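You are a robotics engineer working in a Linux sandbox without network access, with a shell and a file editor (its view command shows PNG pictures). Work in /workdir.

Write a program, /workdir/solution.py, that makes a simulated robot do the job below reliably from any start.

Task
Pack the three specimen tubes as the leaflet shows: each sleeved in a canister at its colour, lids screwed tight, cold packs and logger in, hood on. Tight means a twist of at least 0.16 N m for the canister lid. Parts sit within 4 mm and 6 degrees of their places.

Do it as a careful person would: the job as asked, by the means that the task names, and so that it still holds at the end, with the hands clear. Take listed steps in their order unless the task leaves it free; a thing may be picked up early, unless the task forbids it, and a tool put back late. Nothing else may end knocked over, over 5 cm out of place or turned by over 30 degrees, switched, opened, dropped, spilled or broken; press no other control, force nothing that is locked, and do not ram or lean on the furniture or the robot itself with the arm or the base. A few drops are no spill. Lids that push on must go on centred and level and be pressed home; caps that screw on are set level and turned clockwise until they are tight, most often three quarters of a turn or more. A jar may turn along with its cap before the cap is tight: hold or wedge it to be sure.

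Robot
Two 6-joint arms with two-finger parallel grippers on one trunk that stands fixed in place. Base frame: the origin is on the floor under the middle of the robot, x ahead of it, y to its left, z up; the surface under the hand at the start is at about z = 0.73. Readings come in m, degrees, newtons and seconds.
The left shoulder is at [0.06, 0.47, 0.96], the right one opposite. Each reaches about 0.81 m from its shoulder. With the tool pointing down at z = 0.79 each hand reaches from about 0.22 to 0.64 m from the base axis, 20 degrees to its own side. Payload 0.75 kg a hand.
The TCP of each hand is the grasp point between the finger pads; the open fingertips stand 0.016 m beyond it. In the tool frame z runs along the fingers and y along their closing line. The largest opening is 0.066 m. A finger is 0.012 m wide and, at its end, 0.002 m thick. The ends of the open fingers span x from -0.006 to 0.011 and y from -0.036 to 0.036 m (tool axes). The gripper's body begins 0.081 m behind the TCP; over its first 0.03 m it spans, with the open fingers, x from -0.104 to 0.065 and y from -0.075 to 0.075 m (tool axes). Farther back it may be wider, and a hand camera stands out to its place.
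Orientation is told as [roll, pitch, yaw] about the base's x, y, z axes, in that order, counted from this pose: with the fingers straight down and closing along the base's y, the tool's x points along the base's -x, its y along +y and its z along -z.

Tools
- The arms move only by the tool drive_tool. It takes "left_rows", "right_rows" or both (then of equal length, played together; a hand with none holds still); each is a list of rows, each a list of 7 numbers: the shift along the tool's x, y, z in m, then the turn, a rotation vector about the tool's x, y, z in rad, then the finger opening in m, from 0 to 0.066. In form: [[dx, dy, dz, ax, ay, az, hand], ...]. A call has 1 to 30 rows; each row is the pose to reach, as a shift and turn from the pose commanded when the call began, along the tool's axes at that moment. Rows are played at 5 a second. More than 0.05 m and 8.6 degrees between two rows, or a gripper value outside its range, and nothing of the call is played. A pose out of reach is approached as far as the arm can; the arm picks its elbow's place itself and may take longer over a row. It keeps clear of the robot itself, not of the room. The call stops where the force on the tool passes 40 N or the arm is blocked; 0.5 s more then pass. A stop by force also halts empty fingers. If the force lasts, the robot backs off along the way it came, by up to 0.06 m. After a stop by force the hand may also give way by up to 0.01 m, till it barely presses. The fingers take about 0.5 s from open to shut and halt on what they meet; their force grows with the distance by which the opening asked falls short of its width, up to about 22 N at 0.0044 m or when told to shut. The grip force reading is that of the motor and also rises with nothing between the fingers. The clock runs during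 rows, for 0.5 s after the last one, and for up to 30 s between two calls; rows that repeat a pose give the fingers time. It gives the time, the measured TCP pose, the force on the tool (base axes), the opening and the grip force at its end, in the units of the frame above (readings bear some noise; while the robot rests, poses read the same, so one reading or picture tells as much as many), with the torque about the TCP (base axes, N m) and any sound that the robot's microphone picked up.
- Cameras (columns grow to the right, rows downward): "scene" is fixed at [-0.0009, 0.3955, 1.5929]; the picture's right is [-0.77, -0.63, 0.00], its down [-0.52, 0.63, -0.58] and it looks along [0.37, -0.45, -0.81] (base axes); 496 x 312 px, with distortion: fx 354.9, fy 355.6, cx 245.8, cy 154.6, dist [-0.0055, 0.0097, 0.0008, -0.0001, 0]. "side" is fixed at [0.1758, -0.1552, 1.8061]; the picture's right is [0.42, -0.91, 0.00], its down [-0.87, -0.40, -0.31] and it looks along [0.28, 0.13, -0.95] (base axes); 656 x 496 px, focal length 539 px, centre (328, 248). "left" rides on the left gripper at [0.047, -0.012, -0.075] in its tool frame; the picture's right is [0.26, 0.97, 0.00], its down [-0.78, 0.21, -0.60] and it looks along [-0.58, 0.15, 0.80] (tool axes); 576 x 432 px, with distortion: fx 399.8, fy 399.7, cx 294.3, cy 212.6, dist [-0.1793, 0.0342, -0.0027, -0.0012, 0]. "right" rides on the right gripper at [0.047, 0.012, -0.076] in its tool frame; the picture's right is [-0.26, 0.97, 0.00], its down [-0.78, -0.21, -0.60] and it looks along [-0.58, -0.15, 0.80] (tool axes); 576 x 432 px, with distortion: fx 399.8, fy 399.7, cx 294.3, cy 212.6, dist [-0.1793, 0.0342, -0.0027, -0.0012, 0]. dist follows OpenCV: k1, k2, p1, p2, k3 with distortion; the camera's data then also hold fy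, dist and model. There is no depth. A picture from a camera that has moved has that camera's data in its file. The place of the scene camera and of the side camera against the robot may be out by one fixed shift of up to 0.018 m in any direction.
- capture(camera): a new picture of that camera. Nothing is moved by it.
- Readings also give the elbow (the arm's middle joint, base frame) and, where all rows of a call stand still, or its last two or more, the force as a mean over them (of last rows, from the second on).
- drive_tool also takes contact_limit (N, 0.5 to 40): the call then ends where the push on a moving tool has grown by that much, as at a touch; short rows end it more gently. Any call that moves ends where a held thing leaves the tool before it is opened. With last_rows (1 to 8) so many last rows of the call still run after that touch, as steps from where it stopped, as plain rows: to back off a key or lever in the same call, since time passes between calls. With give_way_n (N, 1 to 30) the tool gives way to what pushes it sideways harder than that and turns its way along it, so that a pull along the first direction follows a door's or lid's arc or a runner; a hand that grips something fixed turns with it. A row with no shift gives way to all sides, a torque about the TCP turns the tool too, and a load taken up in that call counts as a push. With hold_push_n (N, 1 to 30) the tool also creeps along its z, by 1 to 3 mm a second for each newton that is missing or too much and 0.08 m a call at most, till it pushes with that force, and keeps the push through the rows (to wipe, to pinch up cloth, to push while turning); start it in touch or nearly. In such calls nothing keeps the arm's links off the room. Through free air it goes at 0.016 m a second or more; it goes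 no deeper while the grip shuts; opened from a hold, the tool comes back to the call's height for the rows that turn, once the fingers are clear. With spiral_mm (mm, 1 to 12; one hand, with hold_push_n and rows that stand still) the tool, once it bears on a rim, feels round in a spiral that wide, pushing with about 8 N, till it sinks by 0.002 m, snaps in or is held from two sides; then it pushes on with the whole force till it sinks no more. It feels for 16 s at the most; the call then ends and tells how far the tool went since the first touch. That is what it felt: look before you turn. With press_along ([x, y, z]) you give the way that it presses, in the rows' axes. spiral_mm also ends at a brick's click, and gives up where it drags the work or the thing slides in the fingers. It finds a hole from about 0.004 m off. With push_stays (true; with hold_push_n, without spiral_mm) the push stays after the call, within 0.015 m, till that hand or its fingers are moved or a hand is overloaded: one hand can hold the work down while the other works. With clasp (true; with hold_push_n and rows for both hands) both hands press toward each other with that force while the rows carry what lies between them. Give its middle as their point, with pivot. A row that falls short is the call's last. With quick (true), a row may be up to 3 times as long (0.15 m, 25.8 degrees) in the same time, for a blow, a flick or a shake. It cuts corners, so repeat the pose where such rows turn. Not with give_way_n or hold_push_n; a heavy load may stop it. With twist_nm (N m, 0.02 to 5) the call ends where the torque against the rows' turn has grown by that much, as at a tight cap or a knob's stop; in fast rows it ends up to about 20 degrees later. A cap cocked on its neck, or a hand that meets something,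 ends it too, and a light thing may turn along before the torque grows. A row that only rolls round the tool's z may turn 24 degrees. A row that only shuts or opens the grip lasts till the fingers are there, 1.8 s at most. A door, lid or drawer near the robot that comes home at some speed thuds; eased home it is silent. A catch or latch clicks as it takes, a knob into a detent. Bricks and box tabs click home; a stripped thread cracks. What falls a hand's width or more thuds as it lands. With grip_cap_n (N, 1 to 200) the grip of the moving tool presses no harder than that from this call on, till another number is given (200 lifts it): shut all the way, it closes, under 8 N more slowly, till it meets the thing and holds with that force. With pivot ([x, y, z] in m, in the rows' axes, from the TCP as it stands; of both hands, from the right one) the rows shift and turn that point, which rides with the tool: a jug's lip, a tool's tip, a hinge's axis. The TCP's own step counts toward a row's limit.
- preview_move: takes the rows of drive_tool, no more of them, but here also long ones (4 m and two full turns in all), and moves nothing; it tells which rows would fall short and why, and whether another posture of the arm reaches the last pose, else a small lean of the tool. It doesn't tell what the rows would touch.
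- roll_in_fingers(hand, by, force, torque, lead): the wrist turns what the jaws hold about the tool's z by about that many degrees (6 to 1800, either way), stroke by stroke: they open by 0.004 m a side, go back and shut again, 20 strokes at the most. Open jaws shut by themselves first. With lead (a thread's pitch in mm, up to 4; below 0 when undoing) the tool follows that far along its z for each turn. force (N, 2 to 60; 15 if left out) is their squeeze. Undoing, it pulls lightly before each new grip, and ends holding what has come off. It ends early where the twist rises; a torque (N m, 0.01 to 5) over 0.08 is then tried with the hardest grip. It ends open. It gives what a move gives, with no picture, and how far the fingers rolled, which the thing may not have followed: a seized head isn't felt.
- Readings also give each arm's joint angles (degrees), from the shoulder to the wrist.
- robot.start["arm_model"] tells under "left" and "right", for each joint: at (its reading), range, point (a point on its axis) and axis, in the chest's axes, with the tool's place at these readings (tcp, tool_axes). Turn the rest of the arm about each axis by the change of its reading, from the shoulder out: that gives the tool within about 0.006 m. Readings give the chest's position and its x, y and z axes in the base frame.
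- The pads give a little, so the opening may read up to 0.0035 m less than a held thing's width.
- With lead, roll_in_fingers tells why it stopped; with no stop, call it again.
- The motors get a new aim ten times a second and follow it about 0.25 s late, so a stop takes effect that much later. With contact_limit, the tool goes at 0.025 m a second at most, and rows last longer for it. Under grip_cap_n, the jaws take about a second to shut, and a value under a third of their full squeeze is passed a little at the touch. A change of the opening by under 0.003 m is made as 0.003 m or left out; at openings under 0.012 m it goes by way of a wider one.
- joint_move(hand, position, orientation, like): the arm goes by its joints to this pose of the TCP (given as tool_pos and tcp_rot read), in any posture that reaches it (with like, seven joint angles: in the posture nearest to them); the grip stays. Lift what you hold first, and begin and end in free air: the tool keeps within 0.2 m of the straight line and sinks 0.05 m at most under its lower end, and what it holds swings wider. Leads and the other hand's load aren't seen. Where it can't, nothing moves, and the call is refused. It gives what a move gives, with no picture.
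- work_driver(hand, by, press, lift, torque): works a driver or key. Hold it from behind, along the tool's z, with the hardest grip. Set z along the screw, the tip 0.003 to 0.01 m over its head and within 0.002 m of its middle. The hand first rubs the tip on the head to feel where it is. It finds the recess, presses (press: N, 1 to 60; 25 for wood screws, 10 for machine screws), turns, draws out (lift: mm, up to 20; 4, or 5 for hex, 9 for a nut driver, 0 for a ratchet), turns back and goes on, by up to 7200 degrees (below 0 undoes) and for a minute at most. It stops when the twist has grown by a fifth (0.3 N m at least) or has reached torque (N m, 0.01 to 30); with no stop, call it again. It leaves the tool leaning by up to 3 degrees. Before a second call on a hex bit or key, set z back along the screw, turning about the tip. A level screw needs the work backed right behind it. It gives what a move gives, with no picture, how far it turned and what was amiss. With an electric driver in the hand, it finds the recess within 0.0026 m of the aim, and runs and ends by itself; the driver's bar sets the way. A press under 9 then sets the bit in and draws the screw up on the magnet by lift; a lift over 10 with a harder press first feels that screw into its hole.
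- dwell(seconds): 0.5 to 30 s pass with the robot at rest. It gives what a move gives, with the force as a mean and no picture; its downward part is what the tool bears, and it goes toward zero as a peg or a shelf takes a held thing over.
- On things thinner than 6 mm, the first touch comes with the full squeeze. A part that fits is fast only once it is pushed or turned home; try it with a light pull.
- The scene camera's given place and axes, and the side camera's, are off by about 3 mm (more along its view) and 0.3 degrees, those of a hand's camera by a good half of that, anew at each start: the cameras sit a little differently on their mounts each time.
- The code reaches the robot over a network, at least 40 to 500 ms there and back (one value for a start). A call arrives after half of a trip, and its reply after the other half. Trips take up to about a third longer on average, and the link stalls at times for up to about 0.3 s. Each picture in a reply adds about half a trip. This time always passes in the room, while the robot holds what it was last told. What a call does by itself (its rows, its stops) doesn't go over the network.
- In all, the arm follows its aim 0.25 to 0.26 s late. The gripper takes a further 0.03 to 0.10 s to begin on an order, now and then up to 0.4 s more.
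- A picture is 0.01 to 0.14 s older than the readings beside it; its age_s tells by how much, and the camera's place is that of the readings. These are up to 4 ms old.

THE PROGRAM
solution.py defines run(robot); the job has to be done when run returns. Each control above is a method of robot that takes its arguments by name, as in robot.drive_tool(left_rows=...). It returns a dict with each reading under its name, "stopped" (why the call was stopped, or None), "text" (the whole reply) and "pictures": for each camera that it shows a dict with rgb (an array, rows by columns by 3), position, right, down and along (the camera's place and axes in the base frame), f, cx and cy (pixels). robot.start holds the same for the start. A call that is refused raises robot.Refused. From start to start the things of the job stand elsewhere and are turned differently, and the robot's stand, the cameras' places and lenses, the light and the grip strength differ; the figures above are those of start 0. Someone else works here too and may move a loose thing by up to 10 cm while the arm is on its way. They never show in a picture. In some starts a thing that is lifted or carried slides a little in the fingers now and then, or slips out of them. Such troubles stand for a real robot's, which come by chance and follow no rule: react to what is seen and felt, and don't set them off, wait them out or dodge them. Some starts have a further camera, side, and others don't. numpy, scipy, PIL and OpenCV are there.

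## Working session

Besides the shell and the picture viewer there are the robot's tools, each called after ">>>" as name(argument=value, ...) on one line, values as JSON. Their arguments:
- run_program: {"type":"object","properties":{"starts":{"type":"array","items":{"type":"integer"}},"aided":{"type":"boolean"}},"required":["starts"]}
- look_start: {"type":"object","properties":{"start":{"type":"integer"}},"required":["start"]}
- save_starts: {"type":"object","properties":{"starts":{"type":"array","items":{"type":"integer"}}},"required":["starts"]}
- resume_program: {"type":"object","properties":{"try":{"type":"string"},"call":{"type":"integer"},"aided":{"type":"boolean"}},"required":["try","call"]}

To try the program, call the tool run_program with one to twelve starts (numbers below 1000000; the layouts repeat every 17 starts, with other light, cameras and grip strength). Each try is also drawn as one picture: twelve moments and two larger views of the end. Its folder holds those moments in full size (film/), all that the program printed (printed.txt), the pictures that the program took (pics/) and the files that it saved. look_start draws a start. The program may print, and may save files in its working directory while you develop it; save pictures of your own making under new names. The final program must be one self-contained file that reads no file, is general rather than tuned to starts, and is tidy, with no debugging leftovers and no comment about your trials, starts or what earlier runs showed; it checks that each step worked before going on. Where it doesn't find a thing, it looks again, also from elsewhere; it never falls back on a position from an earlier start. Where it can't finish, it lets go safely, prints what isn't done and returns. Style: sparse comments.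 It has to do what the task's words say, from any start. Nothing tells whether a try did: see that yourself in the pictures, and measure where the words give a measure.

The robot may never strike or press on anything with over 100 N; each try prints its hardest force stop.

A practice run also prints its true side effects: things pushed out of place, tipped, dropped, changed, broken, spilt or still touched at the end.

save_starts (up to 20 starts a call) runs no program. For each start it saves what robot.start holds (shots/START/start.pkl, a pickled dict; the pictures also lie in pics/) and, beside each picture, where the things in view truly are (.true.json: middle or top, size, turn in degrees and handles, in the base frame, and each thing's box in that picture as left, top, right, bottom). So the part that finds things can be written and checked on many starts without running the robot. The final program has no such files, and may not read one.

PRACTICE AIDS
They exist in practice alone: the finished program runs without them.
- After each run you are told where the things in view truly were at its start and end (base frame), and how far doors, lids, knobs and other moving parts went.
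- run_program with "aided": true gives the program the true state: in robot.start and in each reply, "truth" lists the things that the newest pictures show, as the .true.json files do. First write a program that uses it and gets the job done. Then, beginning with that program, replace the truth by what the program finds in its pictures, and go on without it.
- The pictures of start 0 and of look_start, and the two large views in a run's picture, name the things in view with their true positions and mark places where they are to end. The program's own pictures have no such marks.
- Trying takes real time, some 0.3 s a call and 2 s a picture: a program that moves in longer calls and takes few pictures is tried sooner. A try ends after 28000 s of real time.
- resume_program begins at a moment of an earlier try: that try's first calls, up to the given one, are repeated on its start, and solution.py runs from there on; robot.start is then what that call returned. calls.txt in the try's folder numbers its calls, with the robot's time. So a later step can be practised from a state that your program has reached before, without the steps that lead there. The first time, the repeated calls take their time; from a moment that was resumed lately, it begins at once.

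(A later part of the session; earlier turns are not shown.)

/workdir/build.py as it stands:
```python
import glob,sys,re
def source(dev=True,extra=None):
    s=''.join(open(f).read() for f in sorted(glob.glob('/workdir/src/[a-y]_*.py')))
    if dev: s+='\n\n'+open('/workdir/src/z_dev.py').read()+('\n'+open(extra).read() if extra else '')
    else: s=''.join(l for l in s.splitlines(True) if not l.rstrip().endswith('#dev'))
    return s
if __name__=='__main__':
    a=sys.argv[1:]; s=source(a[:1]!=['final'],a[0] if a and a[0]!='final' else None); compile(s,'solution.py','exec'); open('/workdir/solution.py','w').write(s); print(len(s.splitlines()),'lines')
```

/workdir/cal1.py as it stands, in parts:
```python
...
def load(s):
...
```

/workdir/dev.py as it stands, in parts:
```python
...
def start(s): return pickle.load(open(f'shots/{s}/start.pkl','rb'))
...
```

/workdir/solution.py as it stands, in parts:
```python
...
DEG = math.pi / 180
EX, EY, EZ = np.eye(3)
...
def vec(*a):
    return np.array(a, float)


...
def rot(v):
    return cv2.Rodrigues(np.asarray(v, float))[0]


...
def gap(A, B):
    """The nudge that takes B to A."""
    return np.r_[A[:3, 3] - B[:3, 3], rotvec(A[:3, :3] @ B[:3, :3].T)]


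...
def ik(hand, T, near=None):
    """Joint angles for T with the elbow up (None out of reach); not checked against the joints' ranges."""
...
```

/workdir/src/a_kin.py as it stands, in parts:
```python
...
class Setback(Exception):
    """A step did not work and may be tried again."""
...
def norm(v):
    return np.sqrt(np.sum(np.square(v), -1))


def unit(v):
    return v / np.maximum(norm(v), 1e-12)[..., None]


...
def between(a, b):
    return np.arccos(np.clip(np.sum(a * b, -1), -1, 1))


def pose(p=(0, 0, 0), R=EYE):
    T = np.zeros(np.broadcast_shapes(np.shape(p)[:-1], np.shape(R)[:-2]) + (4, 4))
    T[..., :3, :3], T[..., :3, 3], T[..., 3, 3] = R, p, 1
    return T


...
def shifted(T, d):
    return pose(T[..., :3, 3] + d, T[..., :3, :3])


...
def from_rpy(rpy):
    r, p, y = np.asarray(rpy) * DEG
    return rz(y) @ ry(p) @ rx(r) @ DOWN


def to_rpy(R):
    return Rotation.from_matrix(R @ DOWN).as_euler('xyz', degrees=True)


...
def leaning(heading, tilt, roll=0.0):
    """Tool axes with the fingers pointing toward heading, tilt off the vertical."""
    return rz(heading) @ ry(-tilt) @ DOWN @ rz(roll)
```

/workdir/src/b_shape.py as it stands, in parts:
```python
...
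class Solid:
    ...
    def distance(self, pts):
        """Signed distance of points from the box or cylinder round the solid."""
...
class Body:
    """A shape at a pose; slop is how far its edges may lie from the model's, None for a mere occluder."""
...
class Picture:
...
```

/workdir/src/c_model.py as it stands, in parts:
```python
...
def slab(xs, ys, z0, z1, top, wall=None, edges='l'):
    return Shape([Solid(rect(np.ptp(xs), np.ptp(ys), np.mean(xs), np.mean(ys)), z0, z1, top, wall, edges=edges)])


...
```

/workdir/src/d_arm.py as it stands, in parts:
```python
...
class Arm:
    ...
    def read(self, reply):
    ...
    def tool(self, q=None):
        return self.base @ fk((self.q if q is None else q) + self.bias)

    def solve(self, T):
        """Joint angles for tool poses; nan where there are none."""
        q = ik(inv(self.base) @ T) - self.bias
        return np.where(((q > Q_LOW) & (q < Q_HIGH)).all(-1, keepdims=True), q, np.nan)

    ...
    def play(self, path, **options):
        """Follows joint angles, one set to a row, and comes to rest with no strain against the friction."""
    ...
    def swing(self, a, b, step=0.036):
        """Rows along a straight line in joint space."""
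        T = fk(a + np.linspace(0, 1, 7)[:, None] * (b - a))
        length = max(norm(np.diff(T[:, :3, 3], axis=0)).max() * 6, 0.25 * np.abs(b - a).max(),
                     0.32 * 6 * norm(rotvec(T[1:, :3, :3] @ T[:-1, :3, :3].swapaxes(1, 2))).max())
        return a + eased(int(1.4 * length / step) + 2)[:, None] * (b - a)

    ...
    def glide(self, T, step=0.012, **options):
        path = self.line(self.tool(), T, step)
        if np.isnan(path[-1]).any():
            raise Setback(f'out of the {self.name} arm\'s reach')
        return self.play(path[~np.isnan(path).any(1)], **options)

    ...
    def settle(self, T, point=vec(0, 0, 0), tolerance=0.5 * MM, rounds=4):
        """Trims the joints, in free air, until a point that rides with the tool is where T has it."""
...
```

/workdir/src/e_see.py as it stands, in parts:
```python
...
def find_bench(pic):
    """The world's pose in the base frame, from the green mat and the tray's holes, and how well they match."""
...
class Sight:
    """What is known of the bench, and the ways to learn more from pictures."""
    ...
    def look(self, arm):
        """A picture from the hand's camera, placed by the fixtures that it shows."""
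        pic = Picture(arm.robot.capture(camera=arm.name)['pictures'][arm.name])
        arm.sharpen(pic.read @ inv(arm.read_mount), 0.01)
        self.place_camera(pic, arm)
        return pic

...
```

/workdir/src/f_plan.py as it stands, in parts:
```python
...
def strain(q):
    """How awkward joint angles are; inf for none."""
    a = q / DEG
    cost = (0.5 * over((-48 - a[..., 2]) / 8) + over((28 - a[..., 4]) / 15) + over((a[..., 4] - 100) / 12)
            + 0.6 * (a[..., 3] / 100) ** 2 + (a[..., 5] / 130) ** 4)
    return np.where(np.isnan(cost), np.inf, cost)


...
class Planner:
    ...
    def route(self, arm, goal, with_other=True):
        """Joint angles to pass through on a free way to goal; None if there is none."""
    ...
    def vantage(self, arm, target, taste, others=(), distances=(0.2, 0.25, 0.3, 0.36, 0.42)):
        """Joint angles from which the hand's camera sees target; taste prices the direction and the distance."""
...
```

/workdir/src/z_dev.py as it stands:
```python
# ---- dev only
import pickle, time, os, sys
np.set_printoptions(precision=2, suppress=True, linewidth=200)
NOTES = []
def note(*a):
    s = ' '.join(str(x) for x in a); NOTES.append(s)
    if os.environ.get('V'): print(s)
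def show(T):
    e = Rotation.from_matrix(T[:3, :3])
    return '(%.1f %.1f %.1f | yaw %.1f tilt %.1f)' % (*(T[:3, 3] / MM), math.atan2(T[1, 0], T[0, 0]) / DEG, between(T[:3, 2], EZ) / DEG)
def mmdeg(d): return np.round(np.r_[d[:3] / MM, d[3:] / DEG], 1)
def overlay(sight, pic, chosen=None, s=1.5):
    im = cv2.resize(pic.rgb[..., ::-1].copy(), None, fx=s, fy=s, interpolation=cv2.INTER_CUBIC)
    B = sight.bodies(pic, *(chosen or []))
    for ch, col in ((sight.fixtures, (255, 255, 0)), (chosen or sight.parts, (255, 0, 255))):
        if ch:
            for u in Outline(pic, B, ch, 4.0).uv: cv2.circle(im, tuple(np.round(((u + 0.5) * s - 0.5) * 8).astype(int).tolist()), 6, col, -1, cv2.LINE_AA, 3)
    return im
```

```bash
cd /workdir && cat src/f_plan.py dry.py t.py dev.py
```

```text
# ---------------------------------------------------------------- planning

HOVER = 0.014
PLAY = vec(7, 3.5) * MM


def over(x):
    return np.maximum(x, 0) ** 2


def strain(q):
    """How awkward joint angles are; inf for none."""
    a = q / DEG
    cost = (0.5 * over((-48 - a[..., 2]) / 8) + over((28 - a[..., 4]) / 15) + over((a[..., 4] - 100) / 12)
            + 0.6 * (a[..., 3] / 100) ** 2 + (a[..., 5] / 130) ** 4)
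    return np.where(np.isnan(cost), np.inf, cost)


class Goal:
    """Where a part is to sit: sunk by depth into the tray or into another part, or on the mat."""

    def __init__(self, T, depth=0.0, drop=0.0, inside=None, lean=False):
        self.T, self.depth, self.drop, self.inside, self.lean = T, depth, drop, inside, lean

    def way_out(self, T):
        return T[..., :3, 2] if self.lean else EZ

    def variants(self, kind):
        """Poses at which the part may be let go, how far above its seat they are and what that costs."""
        found = [(self.T, 0.0, 0.0)]
        for angle in (-3, -5, -7, -9, -11, -13, 3, 5, 7, 9, 11, 13) * self.lean:
            rise = self.depth - min(0.02, 0.005 + 0.0013 / math.tan(abs(angle) * DEG))
            mouth = apply(self.T, (self.depth - kind.half - 0.008) * EZ)
            T = turned(shifted(self.T, rise * EZ), mouth, rot(self.T[:3, 0] * angle * DEG))
            found.append((T, rise, 2 + abs(angle) / 2))
        poses, rises, costs = (np.repeat(column, len(kind.turns), 0) for column in map(np.array, zip(*found)))
        return poses @ np.tile(kind.turns, (len(found), 1, 1)), rises, costs


class Way:
    """One way for an arm to hold a part at a pose."""

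    def __init__(self, arm, grip, width, T, opening, goal):
        self.arm, self.grip, self.width, self.T, self.opening, self.goal = arm, grip, width, T, opening, goal


class Ways:
    """For each grip the cheapest way to take a part at a goal or to leave it there.

    floor is a lower bound on each grip's cost, exact once check has tested that grip for collisions.
    """

    def __init__(self, arm, kind, goal, obstacles, grips=None, extra=0.0):
        self.arm, self.goal, self.obstacles = arm, goal, obstacles
        self.grips, self.widths, costs = grips or (kind.grips, kind.widths, kind.costs / 2)
        self.poses, self.rises, pose_costs = goal.variants(kind)
        tilt = between(np.einsum('vij,gj->gvi', self.poses[:, :3, :3], self.grips[:, :3, 2]), -EZ)
        self.costs = np.full(tilt.shape, np.inf)
        g, v = np.nonzero(tilt < 78 * DEG)
        tools = self.poses[v] @ self.grips[g]
        cost = strain(arm.solve(tools))
        fine = cost < np.inf
        g, v, tools, cost = g[fine], v[fine], tools[fine], cost[fine]
        lifted = shifted(tools, (goal.depth + HOVER - self.rises[v])[:, None] * goal.way_out(self.poses[v]))
        cost = np.maximum(cost, np.maximum(strain(arm.solve(lifted)), strain(arm.solve(backed(tools, 0.04)))))
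        self.costs[g, v] = cost + 0.6 * (tilt[g, v] / (45 * DEG)) ** 2 + costs[g] + pose_costs[v] + extra
        self.floor = self.costs.min(1)
        self.best = {}

    def check(self, g):
        self.floor[g], self.best[g] = np.inf, None
        openings = np.minimum(self.widths[g] + 2 * PLAY, FULL_OPEN)
        drops = np.arange(0, self.goal.drop + 1e-6, 0.004)
        order = np.argsort(self.costs[g])
        for batch in np.array_split(order, len(order) // 4 + 1):
            batch = batch[self.costs[g, batch] < self.floor[g]]
            if not len(batch):
                break
            poses = self.poses[batch, None]
            poses = shifted(poses, drops[:, None] * self.goal.way_out(poses))
            q = self.arm.solve(poses @ self.grips[g])
            for k, opening in enumerate(openings):
                room = np.nan_to_num(clearance(*self.arm.spheres(q, opening), self.obstacles, 0.01)) / MM
                cost = self.costs[g, batch, None] + drops / 0.012 + over((6 - room) / 4) + 0.5 * k
                cost[(room < 1.2) | np.isnan(q[..., 0]) | (self.rises[batch, None] * drops > 0)] = np.inf
                i, j = np.unravel_index(cost.argmin(), cost.shape)
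                if cost[i, j] < self.floor[g]:
                    self.floor[g] = cost[i, j]
                    self.best[g] = Way(self.arm, self.grips[g], self.widths[g], poses[i, j], opening, self.goal)
                if self.floor[g] < self.costs[g, batch[0]] + 0.5:
                    break


class InHand:
    """Stands in for the Ways to take a part that an arm already holds."""

    def __init__(self, arm):
        self.arm, self.floor = arm, np.zeros(1)
        self.best = {0: Way(arm, inv(arm.hold), arm.width, None, min(arm.width + 0.014, FULL_OPEN), None)}


def cheapest(tables, bound=np.inf, barred=()):
    """The cost and the ways of the grip that suits all tables best, if that costs less than bound."""
    while True:
        total = sum(table.floor for table in tables)
        total[list(barred)] = np.inf
        g = int(total.argmin())
        if total[g] >= bound:
            return np.inf, None, None
        unchecked = [table for table in tables if g not in table.best]
        if not unchecked:
            return total[g], [table.best[g] for table in tables], g
        unchecked[0].check(g)


def ranked(table, count, bound):
    found = {}
    while len(found) < count:
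        cost, ways, g = cheapest([table], bound, found)
        if ways is None:
            break
        found[g] = (cost, ways[0])
    return list(found.values())


class Plan:
    """How to take a part, and then either where to leave it or how to pass it to the other hand."""

    def __init__(self, cost=np.inf, take=None, leave=None, meet=None):
        self.cost, self.take, self.leave, self.meet = cost, take, leave, meet


class Planner:
    def __init__(self, sight, arms):
        self.sight, self.arms = sight, arms

    def obstacles(self, *without):
        return [b for b in self.sight.fixtures + [LEAFLET] + self.sight.parts if b not in without]

    def where_it_is(self, part):
        """The goal that describes a resting part: depth is how far it has to rise to be free."""
        rises = np.arange(0.01, 0.1, 0.004)
        holders = self.sight.fixtures + [p for p in self.sight.parts if p.placed and p is not part]
        room = clearance(apply(shifted(part.T, rises[:, None] * EZ), part.kind.skin), 0.0, holders)
        return Goal(part.T, rises[np.argmax(room > 0.006)] - 0.004)

    def spots(self, part):
        """Free places on the mat to stand a part on, the handiest for both arms first."""
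        xy = grid(np.arange(-0.16, 0.11, 0.015), np.arange(-0.2, 0.33, 0.015))
        room = clearance(np.c_[xy, np.full(len(xy), 0.021)][:, None], 0.0, self.obstacles(part, MAT, TABLE), 0.08)
        reach = np.max([norm(xy - arm.base[:2, 3]) for arm in self.arms], 0)
        cost = np.where(room > norm(part.shape.hi[:2]) + 0.008, reach - 1.5 * room, np.inf)
        for _ in range(4):
            k = cost.argmin()
            if cost[k] < np.inf:
                for yaw in [0] if part.kind.round else np.arange(0, 360 / len(part.kind.turns), 30) * DEG:
                    yield Goal(pose(np.r_[xy[k], MAT_TOP * MM + part.kind.half], rz(yaw)))
            cost[norm(xy - xy[k]) < 0.06] = np.inf

    def plan(self, part, goal, barred=()):
        """The cheapest start toward a goal: straight, by way of the mat, or from hand to hand."""
        kind, obstacles = part.kind, self.obstacles(part)
        arms = [part.holder] if part.holder else self.arms
        held = part.holder and (inv(part.holder.hold)[None], [part.holder.width], np.zeros(1))
        start = None if held else self.where_it_is(part)
        takes = {arm: InHand(arm) if held else Ways(arm, kind, start, obstacles) for arm in arms}
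        for way in barred:
            if way.arm in takes and not held:
                near = (norm(kind.grips[:, :3, 3] - way.grip[:3, 3]) < 0.006) & (
                    between(kind.grips[:, :3, 2], way.grip[:3, 2]) < 12 * DEG)
                takes[way.arm].costs[near] += 1
                takes[way.arm].floor[near] += 1
        finals = {arm: Ways(arm, kind, goal, obstacles) for arm in self.arms}
        best = Plan()
        for arm in arms:
            final = Ways(arm, kind, goal, obstacles, held) if held else finals[arm]
            cost, ways, _ = cheapest([takes[arm], final], min(best.cost, 14))
            best = Plan(cost, *ways) if ways else best
        onward = {arm: [finals[arm]] for arm in self.arms}
        if best.cost > kind.detour + 1 and kind is not HOOD:
            for spot in self.spots(part) if kind.stands else ():
                rest = min(cheapest([Ways(arm, kind, spot, obstacles), finals[arm]], 12)[0] for arm in self.arms)
                if rest + kind.detour > best.cost:
                    continue
                for arm in arms:
                    leave = Ways(arm, kind, spot, obstacles, held, rest + kind.detour)
                    cost, ways, _ = cheapest([takes[arm], leave], min(best.cost, 20))
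                    best = Plan(cost, *ways) if ways else best
                if len(onward[arms[0].other]) < 2 and rest < np.inf:
                    for arm in self.arms:
                        onward[arm].append(Ways(arm, kind, spot, obstacles, extra=rest + kind.detour))
                if best.cost < rest + kind.detour + 1.2 < kind.detour + 4:
                    break
            for arm in arms:
                best = self.passing(kind, takes[arm], onward[arm.other], best)
        return best

    def passing(self, kind, takes, onward, best):
        """A plan that passes the part to the other hand, if there is one better than best."""
        toll = 3.0 if not kind.stands else 5.0
        gives = ranked(takes, 40, min(best.cost - toll, 8))
        if not gives:
            return best
        bound = min(best.cost - toll - gives[0][0], 14)
        gets = [found for table in onward for found in ranked(table, 40, bound)]
        giver = takes.arm
        pairs = sorted(((a + b + toll, give, get) for a, give in gives for b, get in gets), key=lambda p: p[0])
        tries = 0
        for cost, give, get in pairs:
            if cost > best.cost - 0.3 or tries > 12:
                break
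            grips = kind.turns @ get.grip
            grips = grips[between(grips[:, :3, 2], give.grip[:3, 2]) > 60 * DEG]
            if not len(grips) or norm(grips[:, :3, 3] - give.grip[:3, 3]).max() < 0.014:
                continue
            pts = apply(grips, np.vstack([finger_points(get.width), finger_points(get.width + 0.014), PALM]))
            room = clearance(pts, 0.0, [Body(gripper_shape(round(w, 3)), give.grip)
                                        for w in (give.width, give.opening)], 0.012) / MM
            if room.max() < 4.5:
                continue
            tries += 1
            awkward, T, k = self.meeting(giver, give.grip, grips[room >= 4.5], over((11 - room[room >= 4.5]) / 5))
            if cost + awkward < best.cost:
                meet = Way(giver.other, grips[room >= 4.5][k], get.width, T, get.width + 0.014, None)
                best = Plan(cost + awkward, give, meet=meet)
        return best

    def meeting(self, giver, grip, others, costs):
        """The handiest pose in the air for a part in one grip to be taken by one of the others."""
        middle = (giver.base[:3, 3] + giver.other.base[:3, 3]) / 2
        places = vec(middle[0], middle[1], 0) + grid((0.26, 0.33), (-0.06, 0, 0.06), (0.24,))
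        R = leaning(*(grid(np.arange(-20, 141, 20) * -giver.side, np.arange(0, 111, 18), np.arange(-90, 91, 22.5))
                      * DEG).T)
        tools = pose(places[:, None], R).reshape(-1, 4, 4)
        first = giver.solve(tools)
        tools, first = tools[strain(first) < 2], first[strain(first) < 2]
        parts = tools @ inv(grip)
        taking = parts[:, None] @ others
        second = giver.other.solve(taking)
        cost = (strain(first)[:, None] + np.maximum(strain(second), strain(giver.other.solve(backed(taking, 0.07))))
                + costs + 0.15 * between(parts[:, :3, 2], EZ)[:, None] ** 2)
        for i, k in zip(*np.unravel_index(np.argsort(cost, None)[:30], cost.shape)):
            if cost[i, k] == np.inf:
                break
            room = [clearance(*arm.spheres(q, 0.04), self.obstacles(giver.part))
                    for arm, q in ((giver, first[i]), (giver.other, second[i, k]))]
            apart = clearance(giver.other.links(second[i, k]), LINK_RADII, giver.bodies(first[i], 0.04))
            if min(room) > 0.03 and apart > 0.02:
                return cost[i, k] / 2, parts[i], k
        return np.inf, None, None

    def raised(self, arm, q, rise):
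        T = shifted(arm.tool(q), rise * EZ)
        inward = unit((arm.base[:3, 3] - T[:3, 3]) * (1, 1, 0))
        found = arm.solve(shifted(T, np.arange(0, 1.5 * rise, 0.01)[:, None] * inward))
        found = found[~np.isnan(found[:, 0])]
        return found[0] if len(found) else None

    def route(self, arm, goal, with_other=True):
        """Joint angles to pass through on a free way to goal; None if there is none."""
        obstacles = self.obstacles(arm.part) + (arm.other.bodies() if with_other else [])
        load = (arm.hold, arm.part.kind) if arm.part else ()
        opening = arm.width if arm.part else max(arm.width, arm.opening)

        def room(q):
            return clearance(*arm.spheres(q, opening, *load), obstacles, 0.025)

        ends = [(arm.tool(q)[:3, 3], room(q)) for q in (arm.q, goal)]
        if with_other and clearance(*arm.spheres(goal, opening, *load), arm.other.bodies()) < 0.004:
            return None
        known = {}

        def free(a, b):
            key = (a.tobytes(), b.tobytes())
            if key not in known:
                q = np.linspace(a, b, 3 + int(np.abs(b - a) @ vec(50, 50, 35, 15, 18, 8)))
                at = arm.tool(q)[:, :3, 3]
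                need = np.minimum(0.02, np.min([c - 0.002 + 0.15 * norm(at - p) for p, c in ends], 0))
                known[key] = bool(np.all(room(q) >= need))
            return known[key]

        rises = (0.03, 0.06, 0.1, 0.15, 0.21)
        ups, downs = ([(0, [])] + [(h, [via]) for h in rises for via in [self.raised(arm, q, h)] if via is not None]
                      for q in (arm.q, goal))
        for middle in ([], [arm.home]):
            for (_, up), (_, down) in sorted(itertools.product(ups, downs), key=lambda p: p[0][0] + p[1][0]):
                stops = [arm.q] + up + middle + down + [goal]
                if all(free(a, b) for a, b in zip(stops, stops[1:])):
                    return stops[1:]
        return None

    def vantage(self, arm, target, taste, others=(), distances=(0.2, 0.25, 0.3, 0.36, 0.42)):
        """Joint angles from which the hand's camera sees target; taste prices the direction and the distance."""
        outward = target - arm.base[:3, 3]
        turns = grid(np.arange(-75, 76, 15), np.arange(-40, 71, 10), np.arange(-75, 76, 25)) * DEG
        R = leaning(math.atan2(outward[1], outward[0]) + turns[:, 0], turns[:, 1], turns[:, 2])
        views = R @ arm.mount[:3, :3] @ unit(vec(0, -0.1, 1))
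        far = np.array(distances)[:, None]
        eyes = target - far[..., None] * views
        q = arm.solve(pose(eyes - R @ arm.mount[:3, 3], R))
        cost = 0.5 * strain(q) + np.nan_to_num(taste(views, far, q) + 0.25 * norm(q - arm.q))
        q, eyes = q.reshape(-1, 6), eyes.reshape(-1, 3)
        order = np.argsort(cost, None)[:min(np.isfinite(cost).sum(), 600)]
        marks = target + grid(*[(-0.012, 0.012)] * 3)
        for batch in np.array_split(order, len(order) // 20 + 1):
            room = clearance(*arm.spheres(q[batch], FULL_OPEN), self.obstacles() + list(others), 0.04)
            for k in batch[room > 0.032]:
                met = trace(list(others) + [LEAFLET] + [p for p in self.sight.parts if p.kind is HOOD and not p.holder
                                                        and norm(p.at[:2] - target[:2]) > 0.14],
                            eyes[k], unit(marks - eyes[k]))[0]
                if np.mean(met < norm(marks - eyes[k]) - 0.015) < 0.3:
                    return q[k]
        return None
# planner dry run on true layouts with ideal kinematics
import build,dev,sys,time; exec(build.source())
class R: pass
def world(s):
    r=R(); r.start=dev.start(s); o=dev.off(s)+[.455,-.07,.73]; W=pose(o); S=Sight(); A=[Arm(r,h,W) for h in('left','right')]; A[0].other,A[1].other=A[1],A[0]
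    for a in A: a.q=a.home
    K={'square':CANISTER,'sleeve':SLEEVE,'lid':LID,'pack':PACK,'logger':LOGGER,'hood':HOOD,**TUBES}
    for t in dev.truth(s):
        k=[K[w] for w in t['name'].split() if w in K][-1] if 'lid' not in t['name'] else LID
        T=pose(np.array(t['centre'])-o,rz(t['yaw']*DEG)@(rx(90*DEG) if t['tilt']>60 else EYE)); 
        if t['tilt']>60 and k is SLEEVE: T=pose(T[:3,3],rx(-90*DEG))
        S.parts.append(Part(k,T))
    for y in(.29,.2): S.parts.append(Part(LID,pose((-.135,y,.033))))
    return S,A
def goals(S):
    seat=lambda p,k,z,R=EYE: pose((p[0]*MM,p[1]*MM,z*MM+k.half),R)
    for p in POCKETS[::-1]: yield CANISTER,Goal(seat(p,CANISTER,25),.034,.012)
    for p in POCKETS[::-1]: yield SLEEVE,Goal(seat(p,SLEEVE,28),.063,.02)
    for p,c in list(zip(POCKETS,COLOURS))[::-1]: yield TUBES[c],Goal(seat(p,TUBES[c],31),.073,.02)
    for p in POCKETS[::-1]: yield LID,Goal(seat(p,LID,77),.014)
    for p in sorted(SLOTS,key=lambda p:-p[1]): yield PACK,Goal(seat(p,PACK,25,ACROSS),.034,.02,lean=True)
    yield LOGGER,Goal(seat(LOGGER_SLOT,LOGGER,25,ACROSS),.034,.02)
    yield HOOD,Goal(seat((0,0),HOOD,44,ACROSS),.083)
for s in map(int,sys.argv[1:]):
    S,A=world(s); P=Planner(S,A); t0=time.time(); out=[]
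    for kind,goal in goals(S):
        c=sorted([p for p in S.parts if p.kind is kind and not p.placed],key=lambda p:(abs(p.T[2,2])>.5 if kind is PACK else 0,abs(p.at[1]))); t=time.time()
        part=c[0]; txt=''
        d=lambda w:'%s%d'%(w.arm.name[0].upper(),between((w.T@w.grip)[:3,2],-EZ)/DEG)
        for leg in range(7):
            plan=P.plan(part,goal)
            if plan.take is None: txt+=' FAIL'; break
            a=plan.take.arm
            if not part.holder:
                txt+=' [%.1f]'%plan.cost*(leg==0)+d(plan.take); a.q=a.solve(shifted(plan.take.T@plan.take.grip,.04*EZ)); a.part,a.hold,part.holder,a.width=part,inv(plan.take.grip),a,plan.take.width; continue
            a.part=None
            if plan.meet: b=a.other; txt+='~'+d(plan.meet); b.part,b.hold,part.holder,b.width=part,inv(plan.meet.grip),b,plan.meet.width; continue
            part.holder=None; part.T=plan.leave.goal.T; up=(plan.leave.T[2,3]-part.T[2,3])/MM; ln=between(plan.leave.T[:3,2],EZ)/DEG
            txt+='>'+d(plan.leave)+('+%d'%up if up>1 else '')+('/%d'%ln if ln>1 else '')
            if plan.leave.goal is goal: break
            txt+='(%d,%d)'%tuple(part.at[:2]/MM)
        part.T=goal.T; part.placed=True; part.holder=None
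        for a in A: a.part=None
        out.append(kind.name[:3]+txt+(' %.0fs'%(time.time()-t) if time.time()-t>3 else ''))
    print(s,'%.0fs'%(time.time()-t0),'; '.join(out),flush=True)
import build,dev,sys; exec(build.source())
for s in range(0):
    st=dev.start(s); W,sc=find_bench(Picture(st['pictures']['scene'])); print(s,show(shifted(W,-dev.off(s)-[.455,-.07,.73])),'%.2f'%sc,end='; ')
print()
class R: pass
for s in map(int,sys.argv[1:]):
    o,L=pickle.load(open(f'runs/003_start{s}/log.pkl','rb')); r=R(); r.start=dev.start(s)
    W,_=find_bench(Picture(r.start['pictures']['scene'])); S=Sight(); A={h:Arm(r,h,W) for h in('left','right')}; A['left'].other=A['right']; A['right'].other=A['left']; P={'left':[],'right':[]}
    t=time.time()
    for n,k,rep,dt in L:
        if n!='capture': [a.read(rep) for a in A.values()]
        elif k['camera'] in A and len(P['right'])<20:
            a=A[k['camera']]; pic=Picture(rep['pictures'][a.name]); a.sharpen(pic.read@inv(a.read_mount),.01); e=a.camera(a.q)[0]; S.place_camera(pic,a); P[a.name].append(pic)
            if len(P[a.name]) in(1,2,3,4,6,16,17,19): print(a.name,len(P[a.name]),pic.sure,'%.2f'%pic.support,mmdeg(gap(pic.T,e)))
    print('t',time.time()-t,[(a.bias/DEG,mmdeg(gap(inv(a.read_mount)@a.mount,pose()))) for a in A.values()])
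    for h,kinds in(('left',[(LID,3),(CANISTER,3),(SLEEVE,3)]+[(k,1) for k in TUBES.values()]),('right',[(PACK,4),(LOGGER,1),(HOOD,1)])):
        pics=P[h][15:19]+(P[h][2:4] if h=='right' else [])
        for kind,n in kinds:
            t=time.time(); f=S.hunt_at_home(kind,n,pics)
            if len(f)<n: f+=S.hunt(kind,n-len(f),pics,kind.ups[:1])
            if len(f)<n and len(kind.ups)>1: f+=S.hunt(kind,n-len(f),pics,kind.ups[1:])
            T=np.array([t_['centre'] for t_ in dev.truth(s) if kind.name.split()[0] in t_['name'].split()])-o-[.455,-.07,.73]
            print(kind.name,len(f),'%.1fs'%(time.time()-t),[min((p.at-T)*1e3,key=norm).round(1) for p in f])
    cv2.imwrite('v/a.png',np.vstack([np.hstack([overlay(S,p,s=1.2) for p in P[h][16:18]]) for h in P]))
    def zoom(part,pics):
        out=[]
        for pic in pics:
            uv=pic.project(part.at[None])[0]
            if not pic.within(uv): continue
            o=Outline(pic,S.bodies(pic,part),[part],4.0)
            if not len(o): continue
            o.search(pic,4); tr=o.pull(np.zeros(len(o)),0.5+o.blur)[1]; k=2.6
            A_=np.array([[k,0,190-uv[0]*k],[0,k,190-uv[1]*k]]); im=cv2.warpAffine(pic.rgb[...,::-1].copy(),A_,(380,380),flags=cv2.INTER_CUBIC)
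            for u,t_ in zip(o.uv,tr): cv2.circle(im,tuple(np.round(A_@np.r_[u,1]).astype(int).tolist()),2,(0,int(255*min(t_/.8,1)),int(255*(1-min(t_/.8,1)))),-1)
            out.append(im)
        return (out+[np.zeros((380,380,3),'u1')]*4)[:4]
    sl=[p for p in S.parts if p.kind is SLEEVE][-1]
    cv2.imwrite('v/a.png',np.vstack([np.hstack(zoom(sl,P['left'][15:])),np.hstack(zoom(Part(LOGGER,pose((-.155,-.06,.046),rz(-90*DEG))),P['right']))]))
import json,glob,pickle,cv2,numpy as np
np.set_printoptions(precision=4,suppress=True,linewidth=170)
def proj(d,p):
    q=np.asarray(p,float)-d['position']; z=q@np.array(d['along']); x=q@np.array(d['right'])/z; y=q@np.array(d['down'])/z
    k1,k2,p1,p2,k3=d.get('dist',np.zeros(5)); r=x*x+y*y; g=1+k1*r+k2*r*r
    return np.stack([d['cx']+d['f']*(x*g+2*p1*x*y+p2*(r+2*x*x)), d['cy']+d.get('fy',d['f'])*(y*g+p1*(r+2*y*y)+2*p2*x*y)],-1)
def ortho(d,z,x0,x1,y0,y1,res):
    X,Y=np.meshgrid(np.arange(x1,x0,-res),np.arange(y1,y0,-res),indexing='ij')
    uv=proj(d,np.stack([X,Y,np.full_like(X,z)],-1)).astype('f4')
    return cv2.remap(d['rgb'][...,::-1].copy(),uv[...,0],uv[...,1],cv2.INTER_CUBIC)
def start(s): return pickle.load(open(f'shots/{s}/start.pkl','rb'))
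def truth(s):
    T={}
    for f in glob.glob(f'shots/{s}/pics/*.true.json'):
        for t in json.load(open(f))['things']: T[(t['name'],tuple(t['centre']))]=t
    return list(T.values())
def off(s):
    c=[t for t in truth(s) if 'logger' in t['name']][0]['centre']; return np.array([c[0]-0.3,c[1]+0.13,0])
def pic(f):
    d={k:(np.array(v) if isinstance(v,list) else v) for k,v in json.load(open(f[:-4]+'.json')).items()}; d['rgb']=cv2.imread(f)[...,::-1].copy(); return d
```

View /workdir/start0/pics/000_side.png

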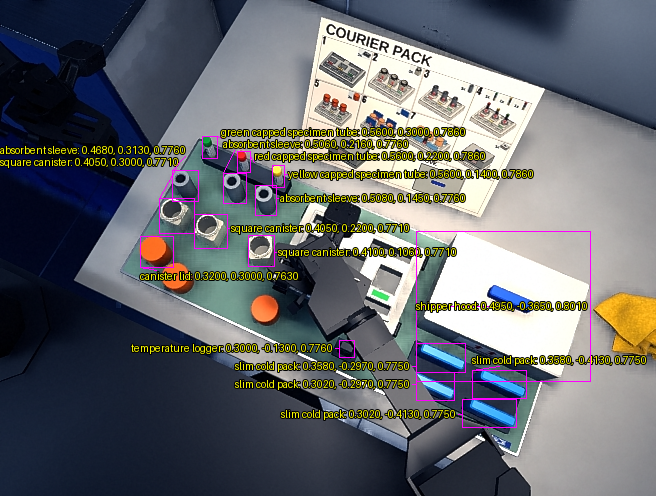

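View /workdir/start0/pics/000_scene.png

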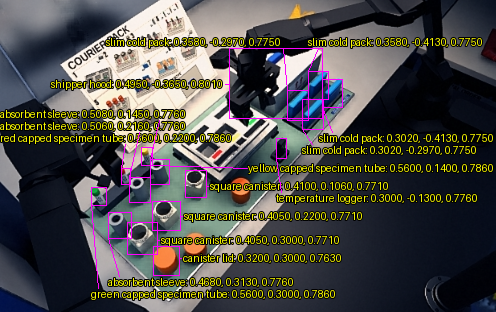

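```bash
cd /workdir && df -h . | tail -1; ls runs/003_start0 runs/003_start0/pics | head -30; head -8 runs/003_start0/calls.txt; cat probe.py; cat t2.py; python - <<'E'
import pickle
o,L=pickle.load(open('runs/003_start0/log.pkl','rb'))
for n,k,r,dt in L[:3]: print(n,r['text'][:900],'\n')
E
```

```text
/dev/vda        252G  1.7G   80G   3% /
runs/003_start0:
calls.txt
film
film.png
log.pkl
pics
printed.txt
solution.py

runs/003_start0/pics:
000_left.json
000_left.png
000_right.json
000_right.png
000_scene.json
000_scene.png
000_side.json
000_side.png
006_left.json
006_left.png
010_left.json
010_left.png
013_left.json
013_left.png
017_left.json
017_left.png
021_left.json
021_left.png
024_left.json
024_left.png
1 1.5 s joint_move
2 3.8 s joint_move
3 6.3 s joint_move
4 7.6 s dwell
5 8.0 s capture
6 10.6 s joint_move
7 11.9 s dwell
8 12.3 s capture
import pickle,time
def run(robot):
    log=[]
    def do(name,**k):
        t=time.time()
        try: r=getattr(robot,name)(**k)
        except robot.Refused as e:
            print(name,k,'REFUSED',e); return None
        r=dict(r); r.pop('truth',None)
        log.append((name,k,r,time.time()-t)); return r
    def jm(h,T): return do('joint_move',hand=h,position=T[:3,3].tolist(),orientation=to_rpy(T[:3,:3]).tolist())
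    c=[t for t in robot.start['truth'] if 'logger' in t['name']][0]['centre']; o=vec(c[0]-0.3,c[1]+0.13,0)
    rng=np.random.default_rng(int(abs(robot.start['left_tool_pos'][0])*1e4))
    park={h:pose((0.27,0.45*SIDE[h],1.02),DOWN) for h in HANDS}
    for h in HANDS: jm(h,park[h])
    for h in HANDS:
        n=0; prev=None
        CP=vec(0.047,-0.012*SIDE[h],-0.075); CA=vec(-0.576,0.152*SIDE[h],0.803)
        while n<20:
            tgt=vec(0.46,-0.07,0.775)+o+rng.normal(size=3)*[0.02,0.04,0]
            if n>=15: tgt=vec(*([0.5,0.22,0.75] if h=='left' else [0.32,-0.3,0.75]))+o+rng.normal(size=3)*[0.03,0.05,0]
            s=shoulder(h); hd=math.atan2(tgt[1]-s[1],tgt[0]-s[0])+rng.normal()*0.5
            R=leaning(hd,rng.uniform(-0.5,0.85),rng.uniform(-1.3,1.3))
            d=rng.uniform(0.16,0.36)
            a=R@unit(CA+vec(0.2,0,0.15)); p=tgt-a*d-R@CP
            T=pose(p,R); q=ik(h,T)
            if not in_range(q,0.15) or stretch(h,T)>0.598 or p[2]<0.9 or p[2]>1.05 or q[4]<0.3 or abs(q[3])>1.4 or p[0]>0.5+o[0] or p[0]<0.22: continue
            if jm(h,T) is None: continue
            do('dwell',seconds=0.5); do('capture',camera=h); n+=1
        jm(h,park[h])
    do('capture',camera='side');do('capture',camera='scene')
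    for yaw,w in((0,0.066),(-45,0.066),(-90,0.066),(-90,0.02),(-135,0.02),(90,0.04)):
        if jm('left',pose((0.33,0.17,0.96),rz(yaw*DEG)@DOWN)) is None: continue
        do('drive_tool',left_rows=[[0,0,0,0,0,0,w]])
        if yaw==0: jm('right',pose((0.33,-0.02,0.97),leaning(math.pi/2,45*DEG)))
        do('dwell',seconds=0.5); do('capture',camera='right'); do('capture',camera='left')
    jm('left',park['left'])
    jm('right',pose((0.3,-0.3,0.97),DOWN))
    for d in ([-0.05,0,0],[0.05,0,0],[0,0.05,0],[0,-0.05,0]):
        do('drive_tool',right_rows=[[d[0]*i,d[1]*i,0,0,0,0,0.066] for i in range(1,5)]); do('dwell',seconds=0.5)
    for ax in range(3):
      for sg in (1,1,1,1,1,1,-1,-1,-1,-1,-1,-1,-1,-1):
        row=[0,0,0,0,0,0,0.066]; row[ax]=sg*0.0015
        do('drive_tool',right_rows=[row]*2)
    pickle.dump((o,log),open('log.pkl','wb'))
    for n in set(l[0] for l in log): print(n,np.mean([l[3] for l in log if l[0]==n]))
src=open('dry.py').read(); exec(src[:src.index('for s in map')])
S,A=world(11); P=Planner(S,A); G=list(goals(S))
for kind,goal in G[:6]:
    p=[p for p in S.parts if p.kind is kind and not p.placed][0]; p.T=goal.T; p.placed=True
kind,goal=G[6]; part=[p for p in S.parts if p.kind is kind][0]; ob=P.obstacles(part)
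tk=Ways(A[0],kind,P.where_it_is(part),ob); fn=Ways(A[1],kind,goal,ob)
gives=ranked(tk,40,8); gets=ranked(fn,40,14)
for a,give in gives[5::6]:
  out=[]
  for b,get in gets[::4]:
    grips=kind.turns@get.grip; ang=between(grips[:,:3,2],give.grip[:3,2])
    pts = apply(grips, np.vstack([finger_points(get.width), finger_points(get.width + 0.014), PALM]))
    room = clearance(pts, 0.0, [Body(gripper_shape(round(w, 3)), give.grip) for w in (give.width, give.opening)], 0.012) / MM
    out.append('%d/%.0f'%(ang.max()/DEG,room.max()))
  print(between(give.grip[:3,2],-EZ)/DEG,give.grip[2,3],out)
joint_move clock: 1.5
left_tool_pos: [0.2702, 0.4494, 1.0173]
left_tcp_rot: [0.0, 1.0, 0.1]
left_wrist_force: [3.3, -1.3, 1.9]
left_moment: [0.01, 0.12, 0.02]
left_width: 0.066
left_grip_force: 0.0
left_joint angles: [5.5, -26.9, 0.0, 124.1, 0.1, 83.9, 5.5]
left_elbow: [-0.0222, 0.478, 1.2539]
right_tool_pos: [0.3468, -0.0599, 0.9612]
right_tcp_rot: [-0.8, 0.5, 0.3]
right_wrist_force: [2.0, 2.5, 1.2]
right_moment: [-0.05, 0.07, 0.02]
right_width: 0.066
right_grip_force: 0.0
right_joint angles: [55.0, 30.8, 0.0, 64.1, 0.0, 86.0, 54.7]
right_elbow: [0.177, -0.3022, 1.1872]
chest position: [0.0, -0.0001, 0.96]
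chest axes: [[1.0, 0.0, 0.0], [0.0, 1.0, 0.0], [0.0, 0.0, 1.0]] 

joint_move clock: 3.8
left_tool_pos: [0.2699, 0.4495, 1.0168]
left_tcp_rot: [0.0, 1.0, 0.1]
left_wrist_force: [2.3, -0.7, 1.2]
left_moment: [-0.03, 0.09, 0.0]
left_width: 0.066
left_grip_force: 0.0
left_joint angles: [5.5, -27.0, 0.0, 124.2, 0.1, 83.9, 5.5]
left_elbow: [-0.023, 0.4782, 1.254]
right_tool_pos: [0.2701, -0.4489, 1.0173]
right_tcp_rot: [-0.1, 0.9, 0.0]
right_wrist_force: [2.6, 0.4, 1.8]
right_moment: [0.04, 0.12, 0.01]
right_width: 0.066
right_grip_force: 0.0
right_joint angles: [5.8, -27.0, 0.0, 124.2, 0.0, 83.8, 5.7]
right_elbow: [-0.0231, -0.4779, 1.2538]
chest position: [0.0, -0.0001, 0.96]
chest axes: [[1.0, -0.0001, 0.0], [0.0001, 1.0, 0.0], [0.0, 0.0, 1.0]] 

joint_move clock: 6.3
left_tool_pos: [0.3724, -0.0259, 0.9477]
left_tcp_rot: [-14.2, -4.9, 1.4]
left_wrist_force: [-4.7, 5.9, -1.1]
left_moment: [0.09, 0.1, -0.01]
left_width: 0.066
left_grip_force: 0.0
left_joint angles: [56.6, 39.3, 0.0, 53.4, 3.6, 72.8, 56.8]
left_elbow: [0.19, 0.273, 1.1551]
right_tool_pos: [0.2696, -0.4493, 1.0168]
right_tcp_rot: [-0.2, 0.9, 0.1]
right_wrist_force: [2.5, 0.1, 0.4]
right_moment: [0.02, 0.06, 0.01]
right_width: 0.066
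right_grip_force: 0.0
right_joint angles: [5.7, -27.1, 0.0, 124.3, -0.1, 83.7, 5.6]
right_elbow: [-0.0231, -0.4779, 1.2538]
chest position: [0.0, -0.0001, 0.96]
chest axes: [[1.0, 0.0, 0.0], [0.0, 1.0, 0.0], [0.0, 0.0, 1.0]] 
```

```bash
cd /workdir && python - <<'E'
import re
s=open('src/f_plan.py').read()
s=s.replace("""        self.sight, self.arms = sight, arms

    def obstacles(self, *without):
        return [b for b in self.sight.fixtures + [LEAFLET] + self.sight.parts if b not in without]
""","""        self.sight, self.arms = sight, arms
        self.unseen = [Body(slab(ZONE[:, 0] / MM, ZONE[:, 1] / MM, 0, 135, SLATE))]

    def obstacles(self, *without):
        return [b for b in self.sight.fixtures + [LEAFLET] + self.sight.parts + self.unseen if b not in without]
""")
open('src/f_plan.py','w').write(s)
E
cat > src/g_job.py <<'E'


# ---------------------------------------------------------------- the job

def from_direction(direction, distance, weight=6.0):
    """A taste for views along a direction and from a distance."""
    return lambda views, far, q: weight * between(views, unit(direction)) ** 2 + ((far - distance) / 0.1) ** 2


class Job:
    def __init__(self, robot):
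        self.robot = robot
        world, score = find_bench(Picture(robot.start['pictures']['scene']))
        self.arms = self.left, self.right = [Arm(robot, name, world) for name in ('left', 'right')]
        self.left.other, self.right.other = self.right, self.left
        self.sight = Sight()
        self.planner = Planner(self.sight, self.arms)
        self.world = world  #dev

    def move(self, arm, goal):
        stops = self.planner.route(arm, goal)
        if stops is None and norm(arm.other.q - arm.other.home) > 0.1:
            self.park(arm.other)
            stops = self.planner.route(arm, goal)
        if stops is None:
            raise Setback(f'no free way for the {arm.name} arm')
        note('move', arm.name, len(stops), goal / DEG)  #dev
        stopped = arm.play(np.vstack([arm.swing(a, b) for a, b in zip([arm.q] + stops, stops)]))
        if stopped:
            raise Setback(stopped)

    def park(self, arm):
        if norm(arm.q - arm.home) > 0.1:
            self.move(arm, arm.home)

    def view(self, arm, target, taste, **options):
        q = self.planner.vantage(arm, target, taste, **options)
        if q is None:
            raise Setback(f'no view for the {arm.name} hand')
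        self.move(arm, q)
        return self.sight.look(arm)

    def calibrate(self, arm):
        """Looks at the tray with the wrist in several postures."""
        pics = []
        for q4, q5, q6 in ((0, 80, 50), (35, 70, 10), (-25, 60, 100), (0, 100, -10)):
            wrist = vec(q4 * -arm.side, q5, q6 * -arm.side) * DEG

            def taste(views, far, q):
                return (2 * between(views, -EZ) ** 2 + ((far - 0.28) / 0.1) ** 2
                        + 2 * norm((q[..., 3:] - wrist) * (1, 1.5, 0.8)) ** 2)

            pics.append(self.view(arm, vec(-0.02, 0.03 * arm.side, 0.05), taste))
            note('calibrate', arm.name, pics[-1].sure, round(pics[-1].support, 2), arm.q / DEG)  #dev
        return pics

    def scan(self, arm):
        """Pictures from above of the arm's side of the bench."""
        spots = ((-0.09, 0.2), (0.03, 0.3), (-0.09, 0.4)) if arm.side > 0 else ((-0.13, -0.13), (0, -0.3), (-0.12, -0.36))
        return [self.view(arm, vec(x, y, 0.03), from_direction(-EZ, 0.32)) for x, y in spots]
E
cat >> src/z_dev.py <<'E'
class Rec:
    def __init__(self, robot):
        self.r, self.start, self.Refused, self.log = robot, robot.start, robot.Refused, []
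    def __getattr__(self, name):
        def f(**k):
            try: rep = getattr(self.r, name)(**k)
            except self.Refused as e:
                self.log.append((name, k, str(e))); note('REFUSED', name, e); raise
            c = dict(rep); c['pictures'] = {n: {a: b for a, b in p.items() if a != 'rgb'} for n, p in (rep.get('pictures') or {}).items()}
            self.log.append((name, k, c)); NOTES.append('#%d %s %s' % (len(self.log), name, k.get('camera') or rep.get('stopped') or ''))
            return rep
        return f
class Done(BaseException): pass
class Replay:
    class Refused(Exception): pass
    def __init__(self, folder):
        import glob
        self.start, self.log = pickle.load(open(folder + '/log.pkl', 'rb')); self.i = 0
        files = sorted(glob.glob(folder + '/pics/*.png'), key=lambda f: int(f.split('/')[-1].split('_')[0]))
        files = [f for f in files if not f.split('/')[-1].startswith('000_')]
        self.files = dict(zip([i for i, l in enumerate(self.log) if l[0] == 'capture'], files)); self.stop = 1e9
    def reply(self, i):
        n, k, rep = self.log[i]
        if n == 'capture': rep['pictures'][k['camera']]['rgb'] = cv2.imread(self.files[i])[..., ::-1]
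        return rep
    def __getattr__(self, name):
        def f(**k):
            if self.i >= min(len(self.log), self.stop): raise Done('end')
            n, k0, rep = self.log[self.i]
            if n != name or set(k) != set(k0): raise Done('diverged at %d: %s %s vs %s %s' % (self.i + 1, name, list(k), n, list(k0)))
            self.i += 1
            if isinstance(rep, str): raise self.Refused(rep)
            return self.reply(self.i - 1)
        return f
def recorded(main):
    def run(robot):
        import traceback
        r = Rec(robot); t = time.process_time()
        try: main(r)
        except Exception: traceback.print_exc(file=sys.stdout); NOTES.append(traceback.format_exc())
        finally:
            pickle.dump((dict(robot.start), r.log), open('log.pkl', 'wb')); open('notes.txt', 'w').write('\n'.join(NOTES) + '\n')
            print('calls', len(r.log), 'cpu %.0f' % (time.process_time() - t))
    return run
if 'run' in globals(): run_final = run; run = recorded(run)
E
cat > x1.py <<'E'
def main(robot):
    J = Job(robot); rng = np.random.default_rng(int(abs(robot.start['left_tool_pos'][0]) * 1e4))
    J.park(J.left)
    for arm in (J.right, J.left):
        J.calibrate(arm); J.scan(arm); J.park(arm)
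    J.planner.unseen = []
    for arm in J.arms:
        n = 0
        while n < 4:
            p = vec(rng.uniform(-.1, .06), arm.side * rng.uniform(-.05, .3), .25)
            out = p - arm.base[:3, 3]
            T = pose(p, leaning(math.atan2(out[1], out[0]) + rng.normal() * .3, rng.uniform(0, 55) * DEG, rng.normal() * .5))
            if not max(strain(arm.solve(T)), strain(arm.solve(shifted(T, -.06 * EZ)))) < 1.5: continue
            n += 1; J.move(arm, arm.solve(T)); note('X move', mmdeg(gap(T, arm.tool())))
            for d in (vec(*rng.normal(size=2) * .002, -.01), vec(0, 0, -.012), vec(0, 0, -.035)):
                T = shifted(T, d); arm.glide(T, .006); note('X glide', mmdeg(gap(T, arm.tool())))
                if d[0]: arm.settle(T); note('X settled', mmdeg(gap(T, arm.tool())))
        J.park(arm)
run = recorded(main)
E
python build.py x1.py && cat > fake.py <<'E'
# ideal robot without pictures, to catch plain bugs before a real run
import build,dev,sys; exec(build.source(extra=sys.argv[1]))
class F:
    class Refused(Exception): pass
    def __init__(s): s.start=dev.start(0); s.r=dict(s.start); s.c={h:pose(s.r[h+'_tool_pos'],from_rpy(s.r[h+'_tcp_rot'])) for h in('left','right')}
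    def drive_tool(s,**k):
        for h,sd in(('left',1),('right',-1)):
            if h+'_rows' in k:
                r=np.array(k[h+'_rows'][-1]); s.c[h]=T=s.c[h]@pose(r[:3],rot(r[3:6])); q=ik(shifted(T,-vec(.06,.47*sd,.96)))/DEG
                s.r.update({h+'_tool_pos':T[:3,3],h+'_tcp_rot':to_rpy(T[:3,:3]),h+'_joint angles':[-sd*q[0],q[1],0,q[2]+90,-sd*q[3],q[4],-sd*q[5]]})
        s.r['stopped']=None; return s.r
Sight.look=lambda s,a: type('P',(),dict(sure=1,support=0))
t=time.time(); main(F()); print(time.time()-t)
E
V=1 OMP_NUM_THREADS=1 python fake.py x1.py | head -40
```

```text
1633 lines
move left 1 [-11.31 -29.33  23.81   0.    95.52 -11.31]
move right 1 [ 45.08  33.38 -23.85   9.8   82.91  50.19]
calibrate right 1 0 [ 45.08  32.25 -24.3    9.8   82.89  50.19]
move right 1 [ 36.1   31.9  -20.02  18.48  86.21  15.08]
calibrate right 1 0 [ 36.1   30.79 -20.46  18.58  86.2   15.07]
move right 1 [ 56.33  24.49 -14.55  -2.35  70.32  88.46]
calibrate right 1 0 [ 56.33  23.46 -15.    -2.46  70.29  88.46]
move right 1 [ 46.61  28.63 -24.72   0.55  96.08   3.15]
calibrate right 1 0 [ 46.61  27.55 -25.17   0.55  96.07   3.15]
move right 1 [33.03 19.69 -4.38 16.53 99.82  8.28]
move right 1 [ 0.94 22.1  -8.13 21.91 96.7  21.41]
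move right 1 [ 2.73  9.4  10.91 12.71 96.96 24.37]
move right 1 [ 11.31 -29.33  23.81   0.    95.52  11.31]
move left 1 [-59.55  39.22 -39.47  -4.07  81.11 -50.89]
calibrate left 1 0 [-59.55  38.01 -39.95  -4.02  81.05 -50.89]
move left 1 [-46.25  28.49 -17.63 -19.34  72.08  -3.05]
calibrate left 1 0 [-46.25  27.39 -18.1  -19.45  72.01  -3.03]
move left 1 [-64.95  35.93 -30.35   4.36  64.86 -87.78]
calibrate left 1 0 [-64.95  34.75 -30.83   4.48  64.79 -87.76]
move left 1 [-55.27  40.38 -42.67   0.    92.28   3.08]
calibrate left 1 0 [-55.27  39.16 -43.13  -0.01  92.24   3.08]
move left 1 [-36.86  32.9  -25.81 -22.78 102.6  -25.21]
move left 1 [-18.13  34.42 -28.44 -26.85  97.52 -38.96]
move left 1 [-17.97  18.73  -2.57 -18.12  97.88 -36.69]
move left 1 [-11.31 -29.33  23.81   0.    95.52 -11.31]
move left 1 [-51.03  25.47 -11.44  13.09  37.01 -16.65]
X move [ -1.2   1.4 -15.6   1.3   1.1   0. ]
X glide [ -1.3   1.6 -15.7   1.3   1.1   0.1]
settle left [ -1.3   1.6 -15.7] [-0.    1.11  0.5  -0.06  0.16  0.  ]
settle left [ -1.3   1.6 -15.7] [-0.    1.11  0.5  -0.06  0.16  0.  ]
settle left [ -1.3   1.6 -15.7] [-0.    1.11  0.5  -0.06  0.16  0.01]
settle left [ -1.3   1.6 -15.7] [-0.    1.11  0.5  -0.06  0.16  0.01]
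X settled [ -1.3   1.6 -15.7   1.3   1.1   0. ]
X glide [ -1.5   1.8 -15.7   1.3   1.1   0.1]
X glide [ -2.    2.5 -15.6   1.3   1.1   0.1]
move left 1 [-53.86  26.67 -13.14  35.91  50.32 -74.26]
X move [ -1.3   1.  -14.7   1.2   1.1   0.1]
X glide [ -1.4   1.2 -14.7   1.2   1.1   0.1]
settle left [ -1.4   1.2 -14.7] [-0.    1.1   0.48 -0.24  0.07 -0.01]
settle left [ -1.4   1.2 -14.7] [-0.    1.1   0.48 -0.24  0.07 -0.01]
```

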